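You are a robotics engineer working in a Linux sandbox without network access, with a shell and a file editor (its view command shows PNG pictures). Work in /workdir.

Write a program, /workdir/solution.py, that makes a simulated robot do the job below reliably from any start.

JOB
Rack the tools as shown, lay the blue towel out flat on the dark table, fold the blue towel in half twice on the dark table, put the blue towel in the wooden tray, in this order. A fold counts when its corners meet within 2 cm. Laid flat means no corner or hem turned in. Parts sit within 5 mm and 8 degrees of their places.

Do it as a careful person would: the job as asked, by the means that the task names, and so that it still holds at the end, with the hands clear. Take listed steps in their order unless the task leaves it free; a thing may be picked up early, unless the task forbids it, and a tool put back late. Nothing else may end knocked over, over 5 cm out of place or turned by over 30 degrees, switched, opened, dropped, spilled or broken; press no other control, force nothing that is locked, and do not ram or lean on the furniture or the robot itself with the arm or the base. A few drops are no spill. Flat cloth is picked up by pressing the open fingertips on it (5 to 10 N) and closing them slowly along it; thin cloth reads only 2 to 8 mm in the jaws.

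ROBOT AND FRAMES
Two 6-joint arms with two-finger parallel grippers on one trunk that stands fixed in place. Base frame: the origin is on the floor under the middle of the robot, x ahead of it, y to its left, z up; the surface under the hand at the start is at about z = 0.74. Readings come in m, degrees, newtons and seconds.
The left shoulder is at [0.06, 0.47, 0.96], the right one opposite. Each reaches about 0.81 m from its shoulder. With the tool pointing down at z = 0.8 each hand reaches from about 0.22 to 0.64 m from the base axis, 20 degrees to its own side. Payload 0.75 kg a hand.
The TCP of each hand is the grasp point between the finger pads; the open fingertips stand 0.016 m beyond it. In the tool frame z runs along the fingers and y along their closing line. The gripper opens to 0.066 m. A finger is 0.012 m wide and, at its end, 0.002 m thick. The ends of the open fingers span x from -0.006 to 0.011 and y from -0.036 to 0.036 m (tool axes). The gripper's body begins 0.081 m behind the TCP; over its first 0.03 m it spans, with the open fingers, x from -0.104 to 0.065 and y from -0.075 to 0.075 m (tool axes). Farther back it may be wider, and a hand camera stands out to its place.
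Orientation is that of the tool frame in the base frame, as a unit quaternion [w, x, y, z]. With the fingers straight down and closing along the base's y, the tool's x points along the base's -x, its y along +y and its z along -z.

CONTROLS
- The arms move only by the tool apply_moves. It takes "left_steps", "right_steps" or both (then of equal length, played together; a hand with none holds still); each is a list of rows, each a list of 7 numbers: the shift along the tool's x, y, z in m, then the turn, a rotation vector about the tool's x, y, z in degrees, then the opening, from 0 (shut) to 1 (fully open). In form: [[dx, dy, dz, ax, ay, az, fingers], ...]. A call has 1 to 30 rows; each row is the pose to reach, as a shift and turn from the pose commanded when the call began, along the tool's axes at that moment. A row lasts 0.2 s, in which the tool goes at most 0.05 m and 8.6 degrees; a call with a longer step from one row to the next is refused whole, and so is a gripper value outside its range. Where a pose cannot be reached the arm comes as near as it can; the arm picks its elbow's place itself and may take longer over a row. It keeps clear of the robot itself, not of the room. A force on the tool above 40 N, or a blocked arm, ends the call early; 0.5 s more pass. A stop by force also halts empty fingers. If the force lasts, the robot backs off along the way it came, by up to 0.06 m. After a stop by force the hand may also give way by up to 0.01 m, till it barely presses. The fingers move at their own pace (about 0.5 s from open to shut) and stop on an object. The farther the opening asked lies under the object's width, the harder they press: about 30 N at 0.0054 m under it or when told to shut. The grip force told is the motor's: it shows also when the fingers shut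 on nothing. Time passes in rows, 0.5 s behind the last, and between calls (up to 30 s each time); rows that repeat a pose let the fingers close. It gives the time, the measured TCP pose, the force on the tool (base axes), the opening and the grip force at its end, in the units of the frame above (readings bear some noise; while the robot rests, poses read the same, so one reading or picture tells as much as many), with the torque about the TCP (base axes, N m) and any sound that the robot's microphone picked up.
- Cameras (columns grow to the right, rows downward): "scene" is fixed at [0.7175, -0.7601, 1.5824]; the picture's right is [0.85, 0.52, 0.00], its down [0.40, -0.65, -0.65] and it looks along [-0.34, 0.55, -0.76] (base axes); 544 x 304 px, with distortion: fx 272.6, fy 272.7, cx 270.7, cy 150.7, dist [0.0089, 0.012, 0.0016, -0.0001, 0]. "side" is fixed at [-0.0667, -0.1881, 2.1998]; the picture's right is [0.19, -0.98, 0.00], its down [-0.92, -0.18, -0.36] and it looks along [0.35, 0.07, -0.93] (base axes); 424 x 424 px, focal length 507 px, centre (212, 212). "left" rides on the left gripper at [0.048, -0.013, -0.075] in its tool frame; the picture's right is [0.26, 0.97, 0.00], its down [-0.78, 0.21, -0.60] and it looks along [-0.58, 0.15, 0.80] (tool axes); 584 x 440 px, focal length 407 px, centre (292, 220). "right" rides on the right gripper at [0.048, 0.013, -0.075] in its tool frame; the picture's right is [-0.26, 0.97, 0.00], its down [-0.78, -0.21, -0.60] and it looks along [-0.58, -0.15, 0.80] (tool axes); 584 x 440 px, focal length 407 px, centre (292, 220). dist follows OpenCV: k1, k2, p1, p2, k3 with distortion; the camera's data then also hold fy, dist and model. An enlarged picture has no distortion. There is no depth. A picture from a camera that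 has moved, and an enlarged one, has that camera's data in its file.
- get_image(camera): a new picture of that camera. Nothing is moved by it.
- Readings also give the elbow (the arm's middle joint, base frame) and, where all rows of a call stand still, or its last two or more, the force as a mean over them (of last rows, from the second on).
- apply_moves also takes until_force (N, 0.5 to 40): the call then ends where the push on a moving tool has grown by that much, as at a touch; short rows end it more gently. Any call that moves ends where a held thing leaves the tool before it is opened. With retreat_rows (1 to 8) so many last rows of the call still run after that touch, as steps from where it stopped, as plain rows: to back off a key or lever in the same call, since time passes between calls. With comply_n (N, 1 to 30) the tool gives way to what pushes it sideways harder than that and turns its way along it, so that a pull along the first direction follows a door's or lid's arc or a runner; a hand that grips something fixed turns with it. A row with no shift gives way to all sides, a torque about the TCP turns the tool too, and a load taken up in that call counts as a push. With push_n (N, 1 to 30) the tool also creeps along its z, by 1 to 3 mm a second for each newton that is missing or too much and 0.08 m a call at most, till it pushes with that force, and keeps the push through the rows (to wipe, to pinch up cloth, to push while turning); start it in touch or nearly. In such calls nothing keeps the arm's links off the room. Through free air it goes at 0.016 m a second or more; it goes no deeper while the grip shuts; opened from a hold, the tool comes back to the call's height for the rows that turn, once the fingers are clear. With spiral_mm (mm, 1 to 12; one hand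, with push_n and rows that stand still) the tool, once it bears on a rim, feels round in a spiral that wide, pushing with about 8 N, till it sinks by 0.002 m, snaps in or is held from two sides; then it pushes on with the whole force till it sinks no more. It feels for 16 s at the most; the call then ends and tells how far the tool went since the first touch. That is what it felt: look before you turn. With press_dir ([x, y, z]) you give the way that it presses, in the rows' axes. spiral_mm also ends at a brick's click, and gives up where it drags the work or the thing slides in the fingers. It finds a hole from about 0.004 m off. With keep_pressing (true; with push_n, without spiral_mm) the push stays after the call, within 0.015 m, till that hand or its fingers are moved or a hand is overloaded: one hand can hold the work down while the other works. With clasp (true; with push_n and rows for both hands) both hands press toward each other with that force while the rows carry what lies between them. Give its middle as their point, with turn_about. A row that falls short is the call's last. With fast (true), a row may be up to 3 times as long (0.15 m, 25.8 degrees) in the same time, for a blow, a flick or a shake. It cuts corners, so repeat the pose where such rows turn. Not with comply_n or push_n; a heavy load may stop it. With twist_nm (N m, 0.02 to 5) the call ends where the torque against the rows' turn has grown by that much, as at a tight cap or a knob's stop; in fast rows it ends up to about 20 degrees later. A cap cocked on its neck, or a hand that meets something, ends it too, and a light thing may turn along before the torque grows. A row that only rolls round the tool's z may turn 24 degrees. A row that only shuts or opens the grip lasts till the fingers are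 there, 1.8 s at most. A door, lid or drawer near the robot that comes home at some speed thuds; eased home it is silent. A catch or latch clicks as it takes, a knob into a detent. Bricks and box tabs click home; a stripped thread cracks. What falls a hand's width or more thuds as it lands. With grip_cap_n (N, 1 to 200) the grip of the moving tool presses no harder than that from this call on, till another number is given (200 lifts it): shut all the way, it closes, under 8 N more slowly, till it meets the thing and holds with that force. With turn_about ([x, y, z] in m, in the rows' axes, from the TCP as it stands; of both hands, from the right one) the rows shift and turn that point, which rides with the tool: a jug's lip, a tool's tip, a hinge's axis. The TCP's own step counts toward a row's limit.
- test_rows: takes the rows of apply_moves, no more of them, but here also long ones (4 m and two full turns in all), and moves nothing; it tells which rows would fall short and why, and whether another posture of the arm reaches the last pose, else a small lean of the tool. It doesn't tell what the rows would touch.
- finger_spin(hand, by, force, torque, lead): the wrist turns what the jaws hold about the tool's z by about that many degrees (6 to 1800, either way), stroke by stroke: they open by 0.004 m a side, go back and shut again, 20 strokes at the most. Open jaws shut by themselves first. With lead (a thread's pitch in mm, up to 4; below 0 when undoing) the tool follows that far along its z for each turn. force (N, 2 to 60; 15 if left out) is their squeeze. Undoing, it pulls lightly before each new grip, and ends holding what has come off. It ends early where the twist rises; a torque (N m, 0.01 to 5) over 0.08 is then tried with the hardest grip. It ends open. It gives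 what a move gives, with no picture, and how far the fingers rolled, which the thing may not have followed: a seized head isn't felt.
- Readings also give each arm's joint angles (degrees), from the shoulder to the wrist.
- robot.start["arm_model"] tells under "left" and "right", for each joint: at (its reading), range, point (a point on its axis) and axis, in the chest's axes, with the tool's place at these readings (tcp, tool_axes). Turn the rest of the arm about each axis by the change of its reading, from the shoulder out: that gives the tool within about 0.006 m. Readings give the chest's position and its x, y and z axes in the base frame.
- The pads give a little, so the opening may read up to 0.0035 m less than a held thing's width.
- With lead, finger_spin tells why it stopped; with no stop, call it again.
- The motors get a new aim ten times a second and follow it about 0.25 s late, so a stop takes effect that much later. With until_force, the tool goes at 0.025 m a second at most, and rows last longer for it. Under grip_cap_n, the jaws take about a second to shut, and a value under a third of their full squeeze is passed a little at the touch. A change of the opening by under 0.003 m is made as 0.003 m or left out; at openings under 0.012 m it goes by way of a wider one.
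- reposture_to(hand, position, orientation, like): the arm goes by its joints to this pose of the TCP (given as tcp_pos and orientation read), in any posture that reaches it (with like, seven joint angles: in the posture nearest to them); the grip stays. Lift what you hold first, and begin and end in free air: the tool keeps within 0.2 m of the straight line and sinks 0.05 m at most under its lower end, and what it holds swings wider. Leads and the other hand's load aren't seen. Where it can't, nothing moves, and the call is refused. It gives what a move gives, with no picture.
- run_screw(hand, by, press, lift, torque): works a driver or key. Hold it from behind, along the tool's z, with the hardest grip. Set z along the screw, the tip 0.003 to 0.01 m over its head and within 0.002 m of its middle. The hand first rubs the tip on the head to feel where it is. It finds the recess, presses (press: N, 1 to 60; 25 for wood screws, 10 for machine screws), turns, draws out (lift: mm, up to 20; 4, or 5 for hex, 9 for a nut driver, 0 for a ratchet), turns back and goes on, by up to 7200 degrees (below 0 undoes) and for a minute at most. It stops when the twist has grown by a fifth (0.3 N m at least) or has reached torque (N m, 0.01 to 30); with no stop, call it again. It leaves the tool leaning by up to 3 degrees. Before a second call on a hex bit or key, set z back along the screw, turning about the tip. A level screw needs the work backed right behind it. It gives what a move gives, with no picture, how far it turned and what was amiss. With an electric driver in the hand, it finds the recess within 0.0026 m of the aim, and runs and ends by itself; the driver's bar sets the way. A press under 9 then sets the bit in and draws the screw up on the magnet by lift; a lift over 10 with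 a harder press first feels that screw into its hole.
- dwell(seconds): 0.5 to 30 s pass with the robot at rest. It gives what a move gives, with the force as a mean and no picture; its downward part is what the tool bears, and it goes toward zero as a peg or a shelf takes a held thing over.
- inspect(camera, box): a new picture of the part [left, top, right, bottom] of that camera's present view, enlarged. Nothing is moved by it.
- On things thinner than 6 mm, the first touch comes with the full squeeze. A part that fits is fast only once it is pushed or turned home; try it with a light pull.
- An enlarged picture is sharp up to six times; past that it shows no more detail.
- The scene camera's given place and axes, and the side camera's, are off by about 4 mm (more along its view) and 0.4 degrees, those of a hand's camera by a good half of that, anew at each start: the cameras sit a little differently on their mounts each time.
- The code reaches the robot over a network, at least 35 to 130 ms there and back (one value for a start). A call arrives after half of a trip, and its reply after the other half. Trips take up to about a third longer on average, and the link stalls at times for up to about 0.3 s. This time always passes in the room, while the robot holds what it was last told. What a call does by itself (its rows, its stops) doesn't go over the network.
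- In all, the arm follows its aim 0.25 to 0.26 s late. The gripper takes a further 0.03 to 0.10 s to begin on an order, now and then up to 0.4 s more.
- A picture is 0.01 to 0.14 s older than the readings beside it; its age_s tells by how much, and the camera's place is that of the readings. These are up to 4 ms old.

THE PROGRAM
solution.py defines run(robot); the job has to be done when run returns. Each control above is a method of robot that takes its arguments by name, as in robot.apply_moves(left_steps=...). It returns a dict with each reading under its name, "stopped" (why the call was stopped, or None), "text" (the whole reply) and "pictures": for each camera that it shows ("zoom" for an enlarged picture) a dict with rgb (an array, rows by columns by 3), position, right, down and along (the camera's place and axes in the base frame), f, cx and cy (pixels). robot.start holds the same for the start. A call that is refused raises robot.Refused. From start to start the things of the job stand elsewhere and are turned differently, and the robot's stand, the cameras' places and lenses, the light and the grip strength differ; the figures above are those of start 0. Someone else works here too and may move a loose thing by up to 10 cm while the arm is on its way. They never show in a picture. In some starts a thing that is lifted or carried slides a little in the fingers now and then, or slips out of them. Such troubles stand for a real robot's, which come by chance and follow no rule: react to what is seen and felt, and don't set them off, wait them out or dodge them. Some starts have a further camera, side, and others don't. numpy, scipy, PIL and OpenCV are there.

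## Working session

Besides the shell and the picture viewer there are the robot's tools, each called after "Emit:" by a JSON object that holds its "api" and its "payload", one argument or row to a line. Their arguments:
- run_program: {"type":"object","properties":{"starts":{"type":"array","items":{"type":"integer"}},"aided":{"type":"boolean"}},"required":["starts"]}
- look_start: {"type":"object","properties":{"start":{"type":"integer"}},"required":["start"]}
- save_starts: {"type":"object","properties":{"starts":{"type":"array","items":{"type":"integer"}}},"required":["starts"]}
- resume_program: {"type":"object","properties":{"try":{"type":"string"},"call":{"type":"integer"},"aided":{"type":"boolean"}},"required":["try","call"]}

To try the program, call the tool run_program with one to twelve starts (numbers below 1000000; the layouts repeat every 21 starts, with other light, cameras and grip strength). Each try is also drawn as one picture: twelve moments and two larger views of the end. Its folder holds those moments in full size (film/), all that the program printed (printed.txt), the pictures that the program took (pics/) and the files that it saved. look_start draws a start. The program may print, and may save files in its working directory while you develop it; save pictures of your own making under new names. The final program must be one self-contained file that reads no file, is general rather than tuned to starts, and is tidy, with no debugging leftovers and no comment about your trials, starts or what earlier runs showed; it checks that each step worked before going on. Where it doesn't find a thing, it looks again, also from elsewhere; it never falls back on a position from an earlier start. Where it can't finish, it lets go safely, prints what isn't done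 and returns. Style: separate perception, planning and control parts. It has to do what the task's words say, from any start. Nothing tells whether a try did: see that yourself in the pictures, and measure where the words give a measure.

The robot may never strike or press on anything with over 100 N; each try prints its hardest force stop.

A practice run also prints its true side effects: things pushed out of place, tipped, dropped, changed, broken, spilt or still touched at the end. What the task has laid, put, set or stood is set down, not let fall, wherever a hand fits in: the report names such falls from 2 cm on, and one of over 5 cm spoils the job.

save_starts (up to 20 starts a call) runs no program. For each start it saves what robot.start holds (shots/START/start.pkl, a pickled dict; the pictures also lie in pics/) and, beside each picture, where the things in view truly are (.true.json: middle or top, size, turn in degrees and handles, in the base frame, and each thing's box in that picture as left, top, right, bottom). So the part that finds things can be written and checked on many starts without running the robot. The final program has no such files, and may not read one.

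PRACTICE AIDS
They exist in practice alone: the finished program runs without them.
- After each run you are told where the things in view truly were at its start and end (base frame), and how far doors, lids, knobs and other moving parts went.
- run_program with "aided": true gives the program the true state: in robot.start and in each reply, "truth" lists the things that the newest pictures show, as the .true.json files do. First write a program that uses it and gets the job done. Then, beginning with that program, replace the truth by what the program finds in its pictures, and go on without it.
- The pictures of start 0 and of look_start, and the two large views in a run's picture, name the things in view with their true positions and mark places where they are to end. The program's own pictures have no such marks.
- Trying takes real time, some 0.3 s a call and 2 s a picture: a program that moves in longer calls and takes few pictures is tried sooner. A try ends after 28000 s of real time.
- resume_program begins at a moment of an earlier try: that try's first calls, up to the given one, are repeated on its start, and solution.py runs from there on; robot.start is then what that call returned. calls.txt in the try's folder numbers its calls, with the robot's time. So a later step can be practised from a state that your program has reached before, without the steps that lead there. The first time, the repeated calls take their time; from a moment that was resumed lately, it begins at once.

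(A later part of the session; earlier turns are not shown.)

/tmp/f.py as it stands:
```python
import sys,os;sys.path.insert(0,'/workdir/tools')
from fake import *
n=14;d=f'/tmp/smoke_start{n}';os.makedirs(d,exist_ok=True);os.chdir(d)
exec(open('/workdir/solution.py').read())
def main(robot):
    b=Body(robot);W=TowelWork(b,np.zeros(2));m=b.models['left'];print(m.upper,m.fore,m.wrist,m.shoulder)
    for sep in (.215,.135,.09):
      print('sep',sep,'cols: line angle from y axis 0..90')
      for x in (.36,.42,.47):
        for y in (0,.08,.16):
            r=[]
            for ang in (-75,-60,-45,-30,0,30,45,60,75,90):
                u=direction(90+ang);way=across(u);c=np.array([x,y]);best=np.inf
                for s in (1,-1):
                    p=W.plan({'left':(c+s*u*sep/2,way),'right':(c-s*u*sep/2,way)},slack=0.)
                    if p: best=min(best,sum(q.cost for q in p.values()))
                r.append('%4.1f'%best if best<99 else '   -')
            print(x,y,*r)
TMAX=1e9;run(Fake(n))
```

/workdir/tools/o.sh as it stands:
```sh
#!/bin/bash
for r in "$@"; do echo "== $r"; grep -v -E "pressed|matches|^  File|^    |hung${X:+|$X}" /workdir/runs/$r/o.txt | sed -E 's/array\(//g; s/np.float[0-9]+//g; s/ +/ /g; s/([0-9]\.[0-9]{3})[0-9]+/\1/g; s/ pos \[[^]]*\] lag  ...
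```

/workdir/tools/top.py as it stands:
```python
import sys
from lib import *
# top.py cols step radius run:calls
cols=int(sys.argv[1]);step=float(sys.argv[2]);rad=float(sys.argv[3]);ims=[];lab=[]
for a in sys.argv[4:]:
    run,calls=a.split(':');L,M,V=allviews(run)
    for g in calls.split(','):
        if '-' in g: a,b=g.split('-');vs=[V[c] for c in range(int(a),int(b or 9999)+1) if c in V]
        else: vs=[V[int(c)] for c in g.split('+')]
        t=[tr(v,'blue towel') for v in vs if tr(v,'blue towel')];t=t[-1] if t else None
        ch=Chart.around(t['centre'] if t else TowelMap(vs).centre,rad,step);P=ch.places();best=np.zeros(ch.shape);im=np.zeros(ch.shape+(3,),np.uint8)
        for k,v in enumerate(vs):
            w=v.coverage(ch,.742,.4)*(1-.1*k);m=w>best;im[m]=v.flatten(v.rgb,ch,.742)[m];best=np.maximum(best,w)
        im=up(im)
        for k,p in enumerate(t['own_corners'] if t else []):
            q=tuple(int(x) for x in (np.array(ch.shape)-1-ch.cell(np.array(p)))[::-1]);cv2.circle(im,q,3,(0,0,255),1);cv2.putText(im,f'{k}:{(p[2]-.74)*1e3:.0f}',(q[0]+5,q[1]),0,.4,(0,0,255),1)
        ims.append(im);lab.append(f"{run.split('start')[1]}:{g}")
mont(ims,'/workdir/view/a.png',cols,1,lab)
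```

```bash
cd /workdir && python3 -c "import mujoco; print(mujoco.__version__)"; for f in f2 f3 e3 e2 e1 p1 g1; do echo "--- $f"; cat exp/$f.py | cut -c1-260; done
```

```text
3.10.0
--- f2
TMAX=1e9
def setup(robot):
    b,_=boot(robot);T=true_room(b,robot);W=TowelWork(b,np.array([.38,.05]))
    if int(hashlib_key(robot))%21==14: b.room.solids.pop('shaker cap')
    return b,T,W
def kite(b,W,m,closed,hand,depth=.015,roll=0.,wipe=True,end=np.array([.50,.03]),see=True):
    box=m.rectangle();way=box.axes[0];out=box.axes[1]*np.sign(box.axes[1]@closed)
    c=m.middle_line(box.centre+(box.size[1]/2-depth)*out,way)
    W.park(OTHER[hand]);W.pinch(W.hover(W.plan({hand:(c,way)},slack=0.)));note('gathered',spread_of(b.robot))
    arm=b.arms[hand];none=np.zeros(2);onward=direction(0.);drop=.19
    yaw=min((90.,-90.),key=lambda y:abs(wrap(y-arm.model.heading(end))))
    if see:
        for h in (.05,.30): W.carry(arm.fingertip[:2]-.3*min(h,.2)*out,TABLE_Z+h,none,{hand:W.yaws()[hand]})
        o=OTHER[hand];g=b.planners[o].viewpoint(arm.fingertip-.11*UP,.32,70.)
        if g is not None: b.travel({o:g},hold=2);b.look(o);note('hang',arm.fingertip,corners(b.robot),spread_of(b.robot));W.park(o)
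    W.lay({hand:yaw},end,onward,drop,wipe=wipe);W.let_go([hand]);W.place=end-.1*onward
    m=W.map_towel([hand],1);note('KITE',spread_of(b.robot));return m
def main(robot):
    b,T,W=setup(robot);m=W.map_towel(['left'],1);kite(b,W,m,direction(0.),'left')
--- f3
TMAX=1e9
def main(robot):
    b,_=boot(robot);T=true_room(b,robot);W=TowelWork(b,np.array([.38,.05]))
    if int(hashlib_key(robot))%21==14: b.room.solids.pop('shaker cap')
    m=W.map_towel();c=plan_packet(b.planners,b.room);W.fold_strip(m,c);W.place=c-[.11,0];m=W.map_towel();note('FOLD2',spread_of(robot))
    t=tray_of(T);W.into_tray(m,t);W.place=t.centre;W.map_towel(['right']);note('TRAY',spread_of(robot))
--- e3
TMAX=9999
def main(robot):
    b,_=boot(robot);T=true_room(b,robot);W=TowelWork(b,np.array([.43,.1]));globals()['TMAX']=robot.t+230
    shove(b,T,'shaker cap',[.03,.07,0]);m=W.map_towel();w=direction(15.)
    W.fold(m,1,w,np.array([.40,.075])+.045*w,.006);m=W.map_towel();c=m.rectangle().centre
    W.fold(m,0,direction(0.),np.array([.47,.04]),.006,-w);m=W.map_towel()
--- e2
TMAX=9999
def fold2(b,W,h,m,d=.036,**k):
    box=m.rectangle();way=-SIDE[h]*box.axes[0]*np.sign(box.axes[0][1]);a=b.arms[h];o=OTHER[h]
    ends=[m.middle_line(box.centre+s*(box.size[0]/2-.03)*way,across(way))+s*.03*way for s in (-1,1)]
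    W.park(o);edge_pinch(b,W,h,ends[0],way,d,**k)
    p0=a.fingertip[:2];p1=ends[1]-d*way;r=length(p1-p0)/2;yaw=W.yaws()[h]
    for th in (30,60,90,120,150,170):
        c,s=np.cos(np.radians(th)),np.sin(np.radians(th))
        W.carry((p0+p1)/2-c*(p1-p0)/2,CLOTH_Z+.008+.8*r*s,np.zeros(2),{h:yaw},.1)
        b.look('scene');b.look(h);note(th,'w %.1f'%(a.width*1e3),corners(b.robot))
    W.lower([h],.008,p1-a.fingertip[:2]);b.look(h)
    b.set_grips({h:.03},4,grip_cap_n=NO_CAP);b.look(h);move(b,h,at_height(.03*way,.03));b.look(h);b.lift([h],.09)
    W.place=p1-.06*way;return W.map_towel()
def main(robot):
    b,_=boot(robot);T=true_room(b,robot);W=TowelWork(b,np.array([.43,.1]));globals()['TMAX']=robot.t+230
    shove(b,T,'shaker cap',[.03,.07,0]);m=W.map_towel()
    W.fold_lengthwise(m,np.array([.46,.10]),direction(0.));m=W.map_towel()
    m=fold2(b,W,'left',m)
--- e1
TMAX=9999
def trial(b,W,h,mid,way,o):
    a=b.arms[h];op=o.get('op',.048);F=o.get('F',8.);an=o.get('anch',1)
    f=plan_pinch(b.planners[h],mid,way,slack=0.,other=False);t=b.models[h].forward(f[1].posture);s=f[1].inner;W.inner[h]=s
    L=o.get('lean',0);t=raised(tool_at(t.p+t.R@FINGERTIP,t.R@turn(0,-s*L)),op/2*abs(np.sin(np.radians(L))))
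    b.travel({h:b.models[h].inverse(raised(t,.035))},hold=1,grips={h:op},gap=.005)
    for z in (.01,-.001): b.settle({h:raised(t,z)})
    b.press([h],F,4);l0=s*np.degrees(np.arcsin(a.pose.R[2,1]));b.look(h)
    W.work_fingers([h],np.append(np.linspace(op,0,9)[1:],[0.]*3),F,an,grip_cap_n=15)
    r='%.1f/%.0f'%(a.width*1e3,a.squeeze);b.look(h)
    p0=a.pose;b.settle({h:raised(p0,.03)});b.look(h)
    note('T',o,r,'lean %.1f'%l0,'w %.1f'%(a.width*1e3),corners(b.robot))
    b.settle({h:raised(p0,.01)});W.lower([h],-.001);b.press([h],5.,3)
    W.work_fingers([h],np.append(np.linspace(.012,op,5),op),5.,an,grip_cap_n=NO_CAP);b.lift([h],.06);b.look(h)
def main(robot):
    b,_=boot(robot);T=true_room(b,robot);W=TowelWork(b,np.array([.43,.1]));globals()['TMAX']=robot.t+230;W.park('left','right')
    for u,o in ((.3,dict(lean=3)),(.7,dict(lean=7)),(.5,dict(lean=3,F=14.)),(.3,dict(lean=15)),(.5,dict(on=1,F=14.)),(.7,dict(on=1,F=20.)),(.3,dict(on=1,lean=3)),(.5,dict(on=1,F=4.))):
        b.look('scene');c=tc(robot)[:,:2];A,B=(c[0]+c[1])/2,(c[2]+c[3])/2;e=A+u*(B-A);way=across(unit(B-A));h='left' if e[1]>.05 else 'right';W.park(OTHER[h])
        if 'on' in o: trial(b,W,h,e+.06*way,unit(B-A),dict(o,op=.056,anch=0))
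        else: trial(b,W,h,e+.008*way,way,o)
--- p1
TMAX=290
def main(robot):
    b,_=boot(robot);T=true_room(b,robot);W=TowelWork(b,np.array(T['blue towel']['centre'][:2]));v=variant()
    centre,way=plan_spot(b.planners,b.room)
    class Got(Exception): pass
    wc=W.wing_corner
    def wing(e): raise Got(wc(e))
    W.wing_corner=wing
    try: W.open_out(W.map_towel(),centre,way)
    except Got as g: c=g.args[0]
    k=np.argmin(length(tc(robot)[:,:2]-c.place));h='right';a=b.arms[h]
    V=[dict(fol=1),dict(),dict(n=14),dict(F=12.),dict(lean=2.),dict(op=.056),dict(cap=7),dict(fol=-1),dict(F=5.)]
    for i in range(99):
        j=(v+i*2)%len(V);o=V[j];op=o.get('op',.04);F=o.get('F',8.)
        tip=tc(robot,k)[:2];place=tip+(.018+op/2)*c.inward
        f=plan_pinch(b.planners[h],place,c.inward,centred=True,slack=10.);t=b.models[h].forward(f[1].posture)
        s=np.sign(t.R[:2,1]@c.inward);t=Pose(t.p,t.R@turn(0,-s*o.get('lean',0)))
        b.travel({h:b.models[h].inverse(raised(t,.035))},hold=1,grips={h:op},gap=.01)
        for z in (.01,-.001): b.settle({h:raised(t,z)})
        b.press([h],F,4);l0=s*np.degrees(np.arcsin(a.pose.R[2,1]))
        W.follow[h]=s*o.get('fol',0)*.02
        if 'cap' in o:
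            W.work_fingers([h],np.zeros(3),F,grip_cap_n=7);W.work_fingers([h],np.zeros(2)+1e-9,F,grip_cap_n=15) if 0 else b.set_grips({h:0.},grip_cap_n=15)
        else: W.work_fingers([h],np.append(np.linspace(op,0,o.get('n',7)+1)[1:],[0.]*3),F,grip_cap_n=15)
        r='%.1f/%.0f'%(a.width*1e3,a.squeeze)
        if a.squeeze<8: b.set_grips({h:0.},grip_cap_n=12);r+=' %.1f/%.0f'%(a.width*1e3,a.squeeze)
        b.look(h)
        note('T',j,r,'lean %.1f %.1f'%(l0,s*np.degrees(np.arcsin(a.pose.R[2,1]))),'z %.0f'%(tc(robot,k)[2]*1e3))
        W.follow[h]=0;W.open_on_cloth([h]);b.lift([h],.045);b.look(h)
--- g1
TMAX=130;WIPE_DRAW=0
def main(robot):
    b,_=boot(robot);T=true_room(b,robot);h='right';W=TowelWork(b,np.array(T['blue towel']['centre'][:2]));v=variant()
    towel=W.map_towel(['right'],1)
    a=b.arms[h]
    def rows(g,**k):
        b.play({h:np.tile(a.command,(len(g),1))+np.outer(np.arange(len(g))%2,np.eye(6)[5])*.6},{h:np.array(g)/1000.},**k)
    P=lambda: b.pushing([h],8.)
    R=[34.4,28.8,23.2,17.6,12.]
    def say(): out.append('%.1f/%.0f'%(a.width*1e3,a.squeeze))
    seqs=[lambda:(rows(R,**P()),rows([0])),
      lambda:(rows(R,**P()),rows([0,0],**P())),
      lambda:(rows(R[:-1],**P()),rows([0,0],**P())),
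      lambda:(rows(R+[0]*3,**P()),say(),rows([9],**P()),rows([0,0],**P())),
      lambda:rows([0,0,0,0],grip_cap_n=24,**P()),
      lambda:(rows(R,**P()),rows([0,0],grip_cap_n=24,**P())),
      lambda:(rows(R+[0]*3,**P()),say(),rows([0],grip_cap_n=24)),
      lambda:(rows(R+[8,4,0,0,0],**P()),say(),rows([1]),say(),rows([0]))]
    rim=towel.outline[::6];share,inward,_=towel.around(rim)
    f=plan_pinch(b.planners[h],rim+.03*inward,inward,12*share,centred=True,other=False);t=b.models[h].forward(f[1].posture)
    b.travel({h:b.models[h].inverse(raised(t,.05))},hold=1,grips={h:.04},gap=.015)
    while 1:
        out=[]
        for z in (.01,-.001): b.settle({h:raised(t,z)})
        b.press([h],8.,3);seqs[v]();say();b.lift([h],.035);say();note(*out)
        b.settle({h:raised(t,-.001)});b.press([h],5.,2);rows([12,20,30,40],grip_cap_n=200,**b.pushing([h],5.));b.lift([h],.04)
```

```bash
cd /workdir && ls -d runs/02[1-9]_* runs/03[01]_* | tr '\n' ' '; W=170 X='dipped|stretch|hems|variant|spot' tools/o.sh $(cd runs; ls -d 026_* 027_* 028_* 029_* 030_* 031_*) | cut -c1-170
```

```text
runs/021_start35 runs/022_start14 runs/023_start14 runs/024_start14 runs/025_start14 runs/026_start14 runs/027_start14 runs/028_start14 runs/029_start14 runs/030_start14 runs/031_start14 == 026_start14
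[13 256s] T {'lean': 3} 2.3/16 lean 3.7 w 2.3 [414 266] [439 259 768] [342 -69] [333 -80] open .48
[31 279s] T {'lean': 7} 2.0/16 lean 7.2 w 1.7 [382 264] [426 260 771] [340 -64] [344 -64 745] open .46
[49 302s] T {'lean': 3 'F': 14.0} 9.0/14 lean 3.5 w 2.3 [374 251] [419 259 747] [338 -77] [317 -60] open .47
[66 320s] T {'lean': 15} 8.1/18 lean 15.5 w 3.2 [368 229 746] [423 263 754] [335 -84] [313 -68] open .47
[83 340s] T {'on': 1 'F': 14.0 'op': .056 'anch': 0} 13.9/12 lean .7 w 2.6 [343 242] [406 270 745] [315 -42] [295 -26] open .42
[100 359s] T {'on': 1 'F': 2.0 'op': .056 'anch': 0} 2.3/18 lean 1.1 w 2.3 [343 234] [403 266 749] [349 -60 747] [324 -24] open .41
[117 377s] T {'on': 1 'lean': 3 'op': .056 'anch': 0} 3.8/14 lean 3.9 w 3.8 [338 233] [398 259] [344 -48 744] [317 -10] open .4
[134 394s] T {'on': 1 'F': 4.0 'op': .056 'anch': 0} 1.1/12 lean .3 w 9.6 [346 245] [408 265] [339 -24 743] [317 9] open .39
== 027_start14
[15 177s] MAP area 1.040 misfit .027 [.375 .285] [1.6 .4 .3 .7 9.2] [379 287] [626 246] [575 -124] [308 -76] open .97
~ L 2.6/16 R 2.6/15 [34 204s] laid [358 292] [365 289] [369 -86] [362 -82 744] open .5 [[472. 265.] [476. -64.]]
[43 219s] MAP area .559 misfit .017 [.384 .152] [.7 .4 .3 .3 22.6] [358 292] [365 289] [368 -86] [362 -82 744] open .53
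[50 231s] edge 1.4/13 lean 5.0 tip [424. 260. 742.] off 31 [376 282] [370 275] [368 -85] [361 -81 744] open .48
[53 233s] 30 w 2.0 [382 262 812] [369 284] [368 -85] [361 -81 744] open .48
[56 235s] 60 w 2.0 [403 214 859] [369 285] [368 -85] [361 -81 744] open .45
[59 237s] 90 w 2.0 [396 131 887] [347 174] [368 -85] [361 -81 744] open .38
[62 239s] 120 w 2.0 [394 52 871] [335 111 760] [368 -85] [361 -81 744] open .34
[65 241s] 150 w 2.0 [367 -39 786] [337 68] [368 -85] [361 -81 744] open .31
[68 243s] 170 w 2.0 [401 -79 757] [339 65] [368 -86] [362 -83 744] open .3
[81 260s] MAP area .320 misfit .037 [.241 .159] [2.3 .5 2.8 1.3] [388 -88 748] [341 58] [368 -87] [361 -83 744] open .29
== 028_start14
[15 177s] MAP area 1.040 misfit .029 [.375 .286] [1.6 .7 .4 .3 11.3] [379 287] [625 246] [575 -124] [308 -76] open .97
[15 177s] no pinch plan
[15 177s] Traceback most recent call last:
<run_path>.Slip

== 029_start14
[9 234s] MAP area .550 misfit .008 [.376 .145] [.6 .3 .3 .8] [358 292] [365 289] [368 -86] [362 -82 744] open .53
[9 234s] no pinch plan
[9 234s] Traceback most recent call last:
<run_path>.Slip

== 030_start14
[15 177s] MAP area 1.040 misfit .027 [.374 .284] [1.5 .4 .3 .7 7.7] [379 287] [625 246] [575 -124] [308 -76] open .97
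~ L 2.6/16 R 2.6/15 [34 202s] laid [278 266] [322 217] [369 -92] [364 -99 743] open .48 [[393. 263.] [471. -56.]]
[47 224s] MAP area .542 misfit .014 [.383 .146] [1.1 .8 1.3 .3] [279 266] [322 215] [369 -90] [364 -98] open .52
~ L 3.2/14 R 2.3/26 [67 253s] laid [316 183] [366 220 749] [376 193] [343 180] open .27 [[443. 49.] [342. 25.]]
[76 268s] MAP area .311 misfit .031 [.216 .165] [.3 3.5 1.6 2.2 2.7 1.4] [317 187] [366 220 746] [378 194] [345 181] open .3
== 031_start14
[15 177s] MAP area 1.041 misfit .028 [.375 .285] [1.6 .8 .2 .4 6.7] [379 287] [625 246] [575 -124] [308 -76] open .97
~ L 2.6/16 R 2.6/16 [34 205s] laid [278 242 744] [282 242] [376 -111 755] [374 -110 757] open .49 [[393. 248.] [481. -71.]]
[47 227s] MAP area .537 misfit .015 [.379 .144] [.5 .3 .3 .7] [278 242 744] [282 242] [376 -111 755] [374 -110 757] open .51
~ L 2.6/16 R 3.2/16 [68 254s] ridge 2.0/26 [.072 4.241 1.526] [295 234 745] [297 234] [376 -92] [364 -78 743] open .45
[77 270s] laid [302 -28 746] [257 85] [261 97] [309 -31] open .31 [[464. 90.] [464. -8.]]
[87 289s] MAP area .340 misfit .057 [.239 .191] [.7 .8 1.0 .7 1.1] [301 -29 746] [256 85] [260 97] [308 -31] open .33
```

```bash
cd /workdir/tools && rm -f ../view/a.png && python3 top.py 4 .0008 .16 045_start5:150-164 045_start14:264-270 045_start35:264-271 045_start68:217-223 045_start5:130-139 045_start14:294-300 045_start35:294-300 045_start68:246-252 2>&1 | tail -3
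```

```text
(no output)
```

View /workdir/view/a.png

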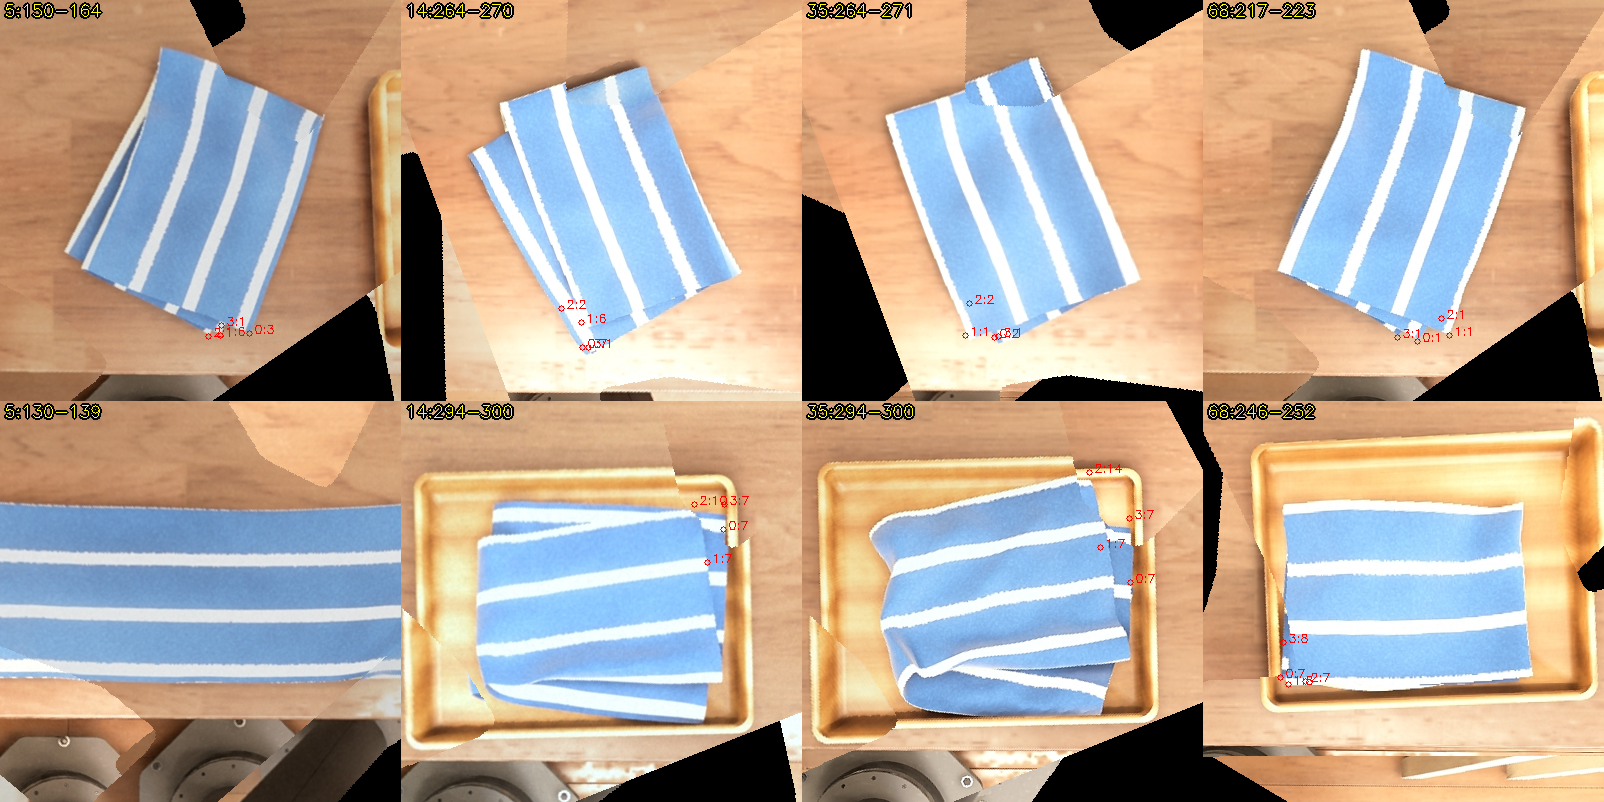

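```bash
mkdir -p /workdir/model && cd /workdir/model && cat > t0.py <<'E'
import mujoco,numpy as np,time,sys
def build(dt=.002,solver='CG',it=30,young=3e4,mu=.6):
    x=f'''<mujoco><option timestep="{dt}" solver="{solver}" iterations="{it}" tolerance="1e-6" integrator="implicitfast" jacobian="sparse"/><size memory="100M"/>
<worldbody><geom type="plane" size="1 1 .1" friction="{mu}" solref=".004 1" solimp=".95 .99 .001"/>
<flexcomp name="c" type="grid" count="17 23 1" spacing=".0166 .0166 .01" pos="0 0 .002" dim="2" radius=".001" mass=".04">
<edge equality="true" solref=".004 1" solimp=".95 .99 .001"/><contact condim="3" selfcollide="auto" internal="false" friction="{mu}" solref=".004 1" solimp=".95 .99 .001"/>
<elasticity young="{young}" poisson="0" thickness=".001" elastic2d="bend"/></flexcomp></worldbody></mujoco>'''
    return mujoco.MjModel.from_xml_string(x)
m=build();d=mujoco.MjData(m)
for k in range(3):
    t=time.time();mujoco.mj_step(m,d,100);print((time.time()-t)*10,'ms',d.ncon,d.nefc,d.flexvert_xpos[:,2].min(),d.solver_niter[0])
# folded
P=d.flexvert_xpos.copy();Q=P.copy();u=Q[:,0]>1e-3;Q[u,0]*=-1;Q[u,2]+=.0022;d.qpos[:]+=(Q-P).ravel()
for k in range(4):
    t=time.time();mujoco.mj_step(m,d,100);print((time.time()-t)*10,'ms',d.ncon,d.nefc,np.percentile(d.flexvert_xpos[u,2],[0,50,100]),d.solver_niter[0])
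E
timeout 200 python3 t0.py
```

```text
1.3008928298950195 ms 50 1294 -0.003202772778213653 30
1.3729000091552734 ms 50 1294 -0.0034885669528863716 30
1.3855218887329102 ms 50 1294 -0.002555189718902463 30
3.20054292678833 ms 66 1358 [0.00240669 0.01612222 0.10365653] 30
3.0835866928100586 ms 68 1366 [0.00135654 0.01853258 0.07535723] 30
3.055124282836914 ms 76 1398 [0.00106174 0.01031696 0.05688518] 30
3.790924549102783 ms 68 1366 [0.00030191 0.00941296 0.05668117] 30
```

```bash
cd /workdir && cat src/a_geometry.py src/g_planning.py
```

```text
"""Rack the bar tools as the leaflet shows, then spread, fold and put away the blue towel.

Parts: geometry and kinematics, perception, planning, control, and the job itself.
Lengths are in metres, angles in degrees unless a name says otherwise, places in the base frame.
"""
from collections import namedtuple
from contextlib import suppress
from itertools import permutations, product

import cv2
import numpy as np
from scipy import ndimage
from scipy.spatial.transform import Rotation

# ======================================================================================
# Geometry and kinematics
# ======================================================================================

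HANDS = ("left", "right")
OTHER = {"left": "right", "right": "left"}
SIDE = {"left": 1.0, "right": -1.0}
TABLE_Z = 0.74
TABLE_FRONT = 0.26
UP = np.array([0.0, 0.0, 1.0])
FINGERS_DOWN = np.diag([-1.0, 1.0, -1.0])
MAX_OPENING = 0.066
TIP_LENGTH = 0.016
CAMERA_PLACE = {"left": np.array([0.0477, -0.0125, -0.075]), "right": np.array([0.0477, 0.0125, -0.075])}

FINGERTIP = np.array([0.003, 0.0, TIP_LENGTH])
PATH_POINTS = 33

# Balls (x, y, z, radius) in the tool frame; a finger's y counts outward from its pad.
FINGER_BALLS = np.array([[-0.002, 0.001, 0.013, 0.003], [0.008, 0.001, 0.013, 0.003], [-0.004, 0.003, 0.0, 0.005],
                         [0.009, 0.003, 0.0, 0.005], [-0.008, 0.006, -0.018, 0.007], [0.013, 0.006, -0.018, 0.007],
                         [-0.012, 0.010, -0.040, 0.010], [0.020, 0.010, -0.040, 0.010], [-0.010, 0.012, -0.064, 0.014],
                         [0.012, 0.012, -0.064, 0.014]])
GRIPPER_BALLS = np.array([[x, y, -0.096, 0.018] for x in (-0.012, 0.012) for y in np.linspace(-0.06, 0.06, 6)]
                         + [[0.054, y, -0.085, 0.014] for y in (-0.012, 0.012)]
                         + [[0.036, 0.0, -0.090, 0.014], [-0.080, 0.0, -0.113, 0.031], [-0.048, 0.0, -0.122, 0.022],
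                            [0.0, 0.0, -0.125, 0.036], [0.0, 0.0, -0.160, 0.044], [0.0, 0.0, -0.200, 0.046]])

Pose = namedtuple("Pose", "p R")


class Trouble(Exception):
    """A step did not work, and no way is left to put it right."""


class Slip(Exception):
    """The fingers did not get the thing, or have lost it; another try may help."""


def unit(v):
    v = np.asarray(v, float)
    return v / np.maximum(np.linalg.norm(v, axis=-1, keepdims=True), 1e-12)


def length(v):
    return np.linalg.norm(v, axis=-1)


def wrap(angle):
    return (angle + 180.0) % 360.0 - 180.0


def bearing(v):
    return np.degrees(np.arctan2(v[..., 1], v[..., 0]))


def direction(angle):
    return np.stack([np.cos(np.radians(angle)), np.sin(np.radians(angle))], -1)


def across(v):
    """The plane vector turned a quarter turn to the left."""
    return np.stack([-v[..., 1], v[..., 0]], -1)


def at_height(xy, z):
    xy = np.asarray(xy, float)[..., :2]
    return np.concatenate([xy, np.broadcast_to(z, xy.shape[:-1])[..., None]], -1)


def box_distance(places, half):
    """Distance from a rectangle round the origin with these half sizes; negative inside."""
    beyond = np.abs(places) - half
    return length(np.maximum(beyond, 0.0)) + np.minimum(beyond.max(-1), 0.0)


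def square_rim(count):
    """So many points along each side of the unit square round the origin."""
    t = np.linspace(-0.5, 0.5, count)
    return np.concatenate([np.stack(pair, -1) for end in (-0.5, 0.5) for pair in ((t, 0 * t + end), (0 * t + end, t))])


def turn(axis, angle):
    """Rotation matrices about the axis 0, 1 or 2."""
    c, s = np.cos(np.radians(angle)), np.sin(np.radians(angle))
    R = np.zeros(np.shape(angle) + (3, 3))
    i, j = (axis + 1) % 3, (axis + 2) % 3
    R[..., axis, axis] = 1.0
    R[..., i, i], R[..., j, j], R[..., j, i], R[..., i, j] = c, c, s, -s
    return R


def from_rotvec(v):
    return Rotation.from_rotvec(v, degrees=True).as_matrix()


def to_rotvec(R):
    return Rotation.from_matrix(R).as_rotvec(degrees=True)


def nearest_rotation(M):
    u, _, vt = np.linalg.svd(M)
    return u @ vt


def attitude(yaw, tilt=0.0, lean=0.0):
    """Tool axes: the camera looks along yaw; the fingers are tilted that way and leant to its left."""
    return turn(2, yaw) @ turn(0, lean) @ turn(1, -np.asarray(tilt)) @ FINGERS_DOWN


def tipped(yaw, toward, angle):
    """Tool axes: first fingers down at this yaw, then tipped by the angle so that they point toward a bearing."""
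    return turn(2, toward) @ turn(1, -np.asarray(angle)) @ turn(2, yaw - toward) @ FINGERS_DOWN


def yaw_of(R):
    """The yaw that the tool would have if it were tipped back to fingers down."""
    return bearing(np.array([R[1, 1] - R[0, 0], -R[1, 0] - R[0, 1]]))


def tool_at(place, R, point=FINGERTIP):
    """The tool pose with these axes that brings a point of the tool to the place."""
    return Pose(place - R @ point, R)


def options(*ranges):
    """All combinations of the values, as one array for each range."""
    return [grid.ravel() for grid in np.meshgrid(*ranges, indexing="ij")]


def raised(pose, height):
    return Pose(pose.p + height * UP, pose.R)


def within(outer, inner):
    """A pose given in the frame of another, in the base frame."""
    return Pose(outer.p + outer.R @ inner.p, nearest_rotation(outer.R @ inner.R))


def relative(outer, pose):
    return Pose((pose.p - outer.p) @ outer.R, outer.R.T @ pose.R)


def gauss_newton(residuals, x, steps, rounds, scale=None, robust_rows=None):
    """Minimise squared residuals; the first robust_rows of them count by a Cauchy loss of that scale."""
    x = np.array(x, float)
    for _ in range(rounds):
        r = residuals(x)
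        J = np.stack([(residuals(x + d) - r) / d.sum() for d in np.diag(steps)], 1)
        w = np.ones(len(r))
        if scale is not None:
            w[:robust_rows] = 1.0 / (1.0 + (r[:robust_rows] / scale) ** 2)
        x -= np.linalg.lstsq(J * np.sqrt(w)[:, None], r * np.sqrt(w), rcond=None)[0]
    return x


class ArmModel:
    """Kinematics of one arm, with the errors of its joint readings and of its camera's mount."""

    JOINTS = [0, 1, 3, 4, 5, 6]

    def __init__(self, hand, start):
        model = start["arm_model"][hand]
        chest = np.array(start["chest position"])
        points = np.array(model["point"])[self.JOINTS] + chest
        tcp = np.array(model["tcp"]) + chest
        upper = points[2] - points[1]
        self.hand = hand
        self.shoulder = points[1]
        self.upper = length(upper)
        self.fore = length(points[4] - points[2])
        self.wrist = length(tcp - points[4])
        self.sense = np.sign(model["axis"][0][2])
        outward = upper[:2] @ direction(self.sense * model["at"][0])
        self.crook = np.degrees(np.arctan2(outward, upper[2])) - model["at"][1]
        self.limits = np.array(model["range"])[self.JOINTS]
        axes = nearest_rotation(np.array(model["tool_axes"]).T)
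        camera = camera_pose(start["pictures"][hand])
        self.mount = Pose(CAMERA_PLACE[hand], axes.T @ camera.R)
        self.camera_bias = camera.p - tcp - axes @ self.mount.p
        self.errors = np.zeros(12)

    def links(self, q):
        """Elbow, wrist and tool pose at true joint angles."""
        q = np.asarray(q, float)
        heading = turn(2, self.sense * q[..., 0])
        elbow = self.shoulder + self.upper * (heading @ turn(1, q[..., 1] + self.crook))[..., 2]
        fore = heading @ turn(1, q[..., 1] + q[..., 2] - 90.0)
        wrist = elbow + self.fore * fore[..., 0]
        R = fore @ turn(0, self.sense * q[..., 3]) @ turn(1, q[..., 4]) @ turn(0, self.sense * q[..., 5]) @ turn(1, 90.0)
        return elbow, wrist, Pose(wrist + self.wrist * R[..., 2], R)

    def forward(self, q):
        return self.links(q)[2]

    def inverse(self, pose):
        """Joint angles with the elbow up and the forearm rolled least; a pose too far off gives a straight arm."""
        w = pose.p - self.wrist * pose.R[..., 2] - self.shoulder
        heading = np.degrees(np.arctan2(w[..., 1], w[..., 0]))
        d = length(w)
        a, b = self.upper, self.fore
        at_shoulder = np.degrees(np.arccos(np.clip((a * a + d * d - b * b) / (2 * a * d), -1, 1)))
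        at_elbow = np.degrees(np.arccos(np.clip((d * d - a * a - b * b) / (2 * a * b), -1, 1)))
        q2 = np.degrees(np.arctan2(length(w[..., :2]), w[..., 2])) - at_shoulder - self.crook
        q3 = at_elbow + self.crook
        M = np.swapaxes(turn(2, heading) @ turn(1, q2 + q3 - 90.0), -1, -2) @ pose.R @ turn(1, -90.0)
        way = np.where(M[..., 2, 0] > 0, -1.0, 1.0)
        q4 = np.degrees(np.arctan2(way * M[..., 1, 0], -way * M[..., 2, 0]))
        q5 = way * np.degrees(np.arccos(np.clip(M[..., 0, 0], -1, 1)))
        q6 = np.degrees(np.arctan2(way * M[..., 0, 1], way * M[..., 0, 2]))
        return np.stack([self.sense * heading, q2, q3, self.sense * q4, q5, self.sense * q6], -1)

    def bend(self, q):
        """Degrees by which the elbow is off straight."""
        return q[..., 2] - self.crook

    def ease(self, q):
        """Degrees left to the nearest joint limit, straight elbow or far-rolled forearm."""
        read = q - self.errors[:6]
        room = np.minimum(read - self.limits[:, 0], self.limits[:, 1] - read).min(-1) - 3.0
        return np.minimum(room, np.minimum(self.bend(q) - 18.0, 75.0 - np.abs(q[..., 3])))

    def heading(self, p):
        return bearing(np.asarray(p)[..., :2] - self.shoulder[:2])

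    def true_joints(self, read, angles):
        """True joint angles for a pose as read; the coarser angle readings settle a nearly straight wrist."""
        q = np.array(angles, float)[self.JOINTS]
        fine = self.inverse(read)
        return (fine if np.abs(fine - q).max() < 2.0 else q) + self.errors[:6]

    def camera_joints(self, camera):
        """The joint readings at which the camera is said to have this pose."""
        R = camera.R @ self.mount.R.T
        return self.inverse(Pose(camera.p - self.camera_bias - R @ self.mount.p, R))

    def true_camera(self, joints, errors=None):
        e = self.errors if errors is None else errors
        tool = self.forward(joints + e[:6])
        return Pose(tool.p + tool.R @ (self.mount.p + e[6:9]), tool.R @ from_rotvec(e[9:]) @ self.mount.R)

    def glide(self, start, end, points=None, turning=None):
        """Joint path on which the TCP goes straight, or through the points, while the wrist joints turn evenly."""
        if points is None:
            points = np.linspace(self.forward(start).p, self.forward(end).p, PATH_POINTS)
        if turning is None:
            turning = np.linspace(0.0, 1.0, len(points))
        q = start + turning[:, None] * (end - start)
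        for _ in range(7):
            p = self.forward(q).p
            J = np.stack([(self.forward(q + 0.01 * step).p - p) / 0.01 for step in np.eye(6)[:3]], -1)
            pull = np.linalg.solve(J @ np.swapaxes(J, 1, 2) + 1e-8 * np.eye(3), (points - p)[..., None])
            q[:, :3] += np.clip((np.swapaxes(J, 1, 2) @ pull)[..., 0], -15.0, 15.0)
        return q

    def straight(self, start, pose):
        """Joint path on which the tool shifts and turns evenly to a pose nearby."""
        p, R = self.forward(start)
        t = np.linspace(0.0, 1.0, PATH_POINTS)[:, None]
        return self.inverse(Pose(p + t * (pose.p - p), from_rotvec(t * to_rotvec(pose.R @ R.T)) @ R))

    def balls(self, q, opening):
        """Centres and radii of balls that cover the fingers, the gripper and the arm."""
        elbow, wrist, tool = self.links(q)
        finger = FINGER_BALLS + [0.0, opening / 2, 0.0, 0.0]
        hand = np.concatenate([finger, finger * [1.0, -1.0, 1.0, 1.0], GRIPPER_BALLS])
        t = np.linspace(0.0, 1.0, 7)[1:, None]
        centres = [tool.p[..., None, :] + hand[:, :3] @ np.swapaxes(tool.R, -1, -2),
                   wrist[..., None, :] + t * (elbow - wrist)[..., None, :]]
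        return np.concatenate(centres, -2), np.append(hand[:, 3], [0.042] * len(t))

    def looking_at(self, target, yaw, pitch, distance, lean=0.0):
        """The tool pose that puts the target between the fingers in the picture, seen pitch degrees off the vertical."""
        sight = unit(np.array([0.0, 0.0, TIP_LENGTH]) - self.mount.p)
        R = attitude(yaw, pitch - np.degrees(np.arctan2(-sight[0], sight[2])), lean)
        return Pose(np.asarray(target) - R @ self.mount.p - np.asarray(distance)[..., None] * (R @ sight), R)


def camera_pose(picture):
    axes = np.array([picture["right"], picture["down"], picture["along"]], float).T
    return Pose(np.array(picture["position"], float), nearest_rotation(axes))


# ======================================================================================
# Planning: free space, postures and routes
# ======================================================================================

class Solid:
    """An upright block with rounded edges; with no half sizes it is a cylinder."""

    def __init__(self, centre, top, half=(0.0, 0.0), yaw=0.0, radius=0.0):
        self.centre, self.top, self.half = np.array(centre[:2], float), top, np.array(half)
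        self.axes, self.radius = turn(2, yaw)[:2, :2], radius

    def rim(self):
        return self.centre + (square_rim(9) * 2.0 * self.half) @ self.axes.T

    def ground_distance(self, points):
        return box_distance((points[..., :2] - self.centre) @ self.axes, self.half) - self.radius

    def distance(self, points):
        aside, above = self.ground_distance(points), points[..., 2] - self.top
        return np.hypot(np.maximum(aside, 0.0), np.maximum(above, 0.0)) + np.minimum(np.maximum(aside, above), 0.0)


class Room:
    """The things that the arms have to keep clear of, by name."""

    def __init__(self):
        self.solids = {"base plate": [Solid((0.0, 0.0), 0.835, (0.185, 0.61))]}
        self.wall_y = 0.65

    def distance(self, points, ignore=()):
        nearest = self.wall_y - points[..., 1]
        for name, solids in self.solids.items():
            for solid in solids if name not in ignore else ():
                nearest = np.minimum(nearest, solid.distance(points))
        return nearest

    def crowding(self, centre, half, margin, over=TABLE_Z):
        """A cost for rectangles on the table: 1 for each thing above that height that they just touch, 0 beyond the margin."""
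        cost = np.zeros(len(centre))
        for name, solids in self.solids.items():
            gaps = [np.full(len(centre), margin)]
            for solid in solids if name != "base plate" else ():
                if solid.top > over:
                    gaps.append(box_distance(solid.rim() - centre[:, None], half).min(-1) - solid.radius)
            cost += (1.0 - np.min(gaps, 0) / margin) ** 2
        return cost


SAG = 0.015  # how far under its path a travelling hand may hang

Choice = namedtuple("Choice", "index posture cost")


class Planner:
    """Chooses postures and routes for one arm. Postures are true joint angles, paths are arrays of them."""

    FINGERS = 2 * len(FINGER_BALLS)

    def __init__(self, arm, other_arm, room):
        self.arm, self.model, self.other_arm, self.room = arm, arm.model, other_arm, room
        self.load = np.zeros((0, 4))

    def clearance(self, q, opening=None, ignore=(), touch_table=False, other=None, sag=0.0, loaded=True):
        """The least gap between the arm, with its load, and anything else, if it passes over the things lower by the sag.

        The other arm counts at its present posture, at the one given, or with other=False not at all.
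        """
        centres, radii = self.model.balls(q, self.arm.grip if opening is None else opening)
        above_table = centres[..., 2] - radii - TABLE_Z
        gaps = np.minimum(self.room.distance(centres - sag * UP, ignore) - radii, 1.0)
        first = self.FINGERS if touch_table else 0
        gaps = np.minimum(gaps.min(-1), above_table[..., first:].min(-1))
        if loaded and len(self.load):
            tool = self.model.forward(q)
            load = tool.p[..., None, :] + self.load[:, :3] @ np.swapaxes(tool.R, -1, -2)
            gaps = np.minimum(gaps, (self.room.distance(load - sag * UP, ignore) - self.load[:, 3]).min(-1))
        if other is not False:
            gaps = np.minimum(gaps, self.gap_to_other(q, self.other_arm.joints if other is None else other))
        return gaps

    def gap_to_other(self, q, other):
        centres, radii = self.model.balls(q, self.arm.grip)
        theirs, their_radii = self.other_arm.model.balls(other, self.other_arm.grip)
        squares = (centres ** 2).sum(-1)[..., None] + (theirs ** 2).sum(-1)[..., None, :] - 2.0 * centres @ np.swapaxes(theirs, -1, -2)
        return (np.sqrt(np.abs(squares)) - radii[:, None] - their_radii).min((-1, -2)) - 0.012

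    def usable(self, poses):
        """Postures for the poses, and their ease; a nearly straight wrist counts as uneasy."""
        q = self.model.inverse(poses)
        return q, np.minimum(self.model.ease(q), np.abs(q[..., 4]) - 10.0)

    def ranked(self, poses, cost, gap=0.03, most=1, **how):
        """The cheapest of the poses that the arm reaches with room to spare."""
        q, ease = self.usable(poses)
        cost = cost + 0.1 * np.maximum(12.0 - ease, 0.0)
        order, free = np.array([i for i in np.argsort(cost) if ease[i] > 0 and cost[i] < np.inf], int), []
        for part in np.array_split(order, len(order) // 60 + 1):
            if len(free) < most:
                free += list(part[self.clearance(q[part], **how) >= gap])
        return [Choice(i, q[i], cost[i]) for i in free[:most]]

    def choose(self, poses, cost, gap=0.03, **how):
        return next(iter(self.ranked(poses, cost, gap, **how)), None)

    def is_smooth(self, path):
        ease = self.model.ease(path)
        return ease.min() > min(ease[0], 0.0) - 3.0 and np.abs(np.diff(path, axis=0)).max() < 20.0

    def route(self, goal, gap=0.03, **how):
        """A path to the goal posture: straight if that is free, else over the things or round by the shoulder."""
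        start = self.arm.command
        a, b = self.model.forward(start).p, self.model.forward(goal).p
        t = np.linspace(0.0, 1.0, 2 * PATH_POINTS)
        ends = np.minimum(self.clearance(np.array([start, goal]), sag=SAG, **how), gap) - 0.004
        best = None
        for height, inward in ((0.0, 0.0), (0.95, 0.0), (1.02, 0.0), (1.10, 0.0), (1.02, 0.1), (1.10, 0.15), (1.2, 0.1)):
            up_a, up_b = (at_height(p, max(p[2], height)) for p in (a, b))
            middle = (up_a + up_b) / 2
            corners = np.array([a, up_a, middle + inward * at_height(unit((self.model.shoulder - middle)[:2]), 0.0), up_b, b])
            along = np.append(0.0, np.cumsum(length(np.diff(corners, axis=0)) + 1e-5))
            points = np.stack([np.interp(t * along[-1], along, c) for c in corners.T], -1)
            turning = np.clip((t * along[-1] - 0.6 * along[1]) / (0.4 * along[3] + 0.6 * (along[4] - along[1])), 0.0, 1.0)
            path = self.model.glide(start, goal, points, turning)
            if not self.is_smooth(path):
                path = np.linspace(start, goal, len(t))
            needed = np.minimum(gap - 0.004, np.minimum(ends[0] + 0.25 * length(points - a), ends[1] + 0.25 * length(points - b)))
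            spare = (self.clearance(path, sag=SAG, **how) - needed).min()
            if spare >= 0:
                return path
            if best is None or spare > best[0]:
                best = spare, path
        if best is None or best[0] < -0.6 * gap:
            raise Trouble("the %s arm finds no free way" % self.arm.hand)
        return best[1]

    def sight_gap(self, target, sights, ignore):
        """By how much the lines from the target in these directions miss the things and the other arm."""
        points = target + np.arange(0.035, 0.25, 0.02)[:, None, None] * sights
        centres, radii = self.other_arm.model.balls(self.other_arm.joints, self.other_arm.width)
        return np.minimum(self.room.distance(points, ignore), (length(points[..., None, :] - centres) - radii).min(-1)).min(0)

    def viewpoint(self, target, distance, pitch=15.0, yaw=None, avoid=(), subject=None):
        """A posture that shows the target about so; None if out of reach.

        Sights near those to avoid cost more, and if the things to be seen are named, so do sights that others block.
        """
        heading = self.model.heading(target)
        yaws, pitches, distances = options(heading + np.arange(-120, 121, 15), np.arange(-5, 71, 5), np.array([0.85, 1.0, 1.2, 1.5, 1.9]) * distance)
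        poses = self.model.looking_at(target, yaws, pitches, distances)
        cost = np.abs(pitches - pitch) / 12 + np.abs(distances / distance - 1.0) * 3 + np.abs(wrap(yaws - (heading if yaw is None else yaw))) / 90
        sights = unit(poses.p + poses.R @ self.model.mount.p - target)
        for place in avoid:
            cost += 6.0 * np.maximum(1.0 - length(sights - unit(place - target)) / 0.45, 0.0)
        if subject is not None:
            cost += (np.maximum(0.025 - self.sight_gap(target, sights, subject), 0.0) / 0.008) ** 2
        found = self.choose(poses, cost, gap=0.04, opening=MAX_OPENING)
        return None if found is None else found[1]


def choose_together(planners, choices, gap=0.012):
    """One of its choices for each hand: the cheapest that keep the arms apart. None if there are none."""
    if not all(choices.values()):
        return None
    if len(choices) == 1:
        return {hand: ranking[0] for hand, ranking in choices.items()}
    pairs = sorted(product(choices["left"], choices["right"]), key=lambda pair: pair[0].cost + pair[1].cost)
    for first in range(0, len(pairs), 100):
        part = pairs[first:first + 100]
        apart = planners["left"].gap_to_other(*(np.array([choice.posture for choice in side]) for side in zip(*part))) >= gap
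        if apart.any():
            return dict(zip(HANDS, part[np.argmax(apart)]))
    return None
```

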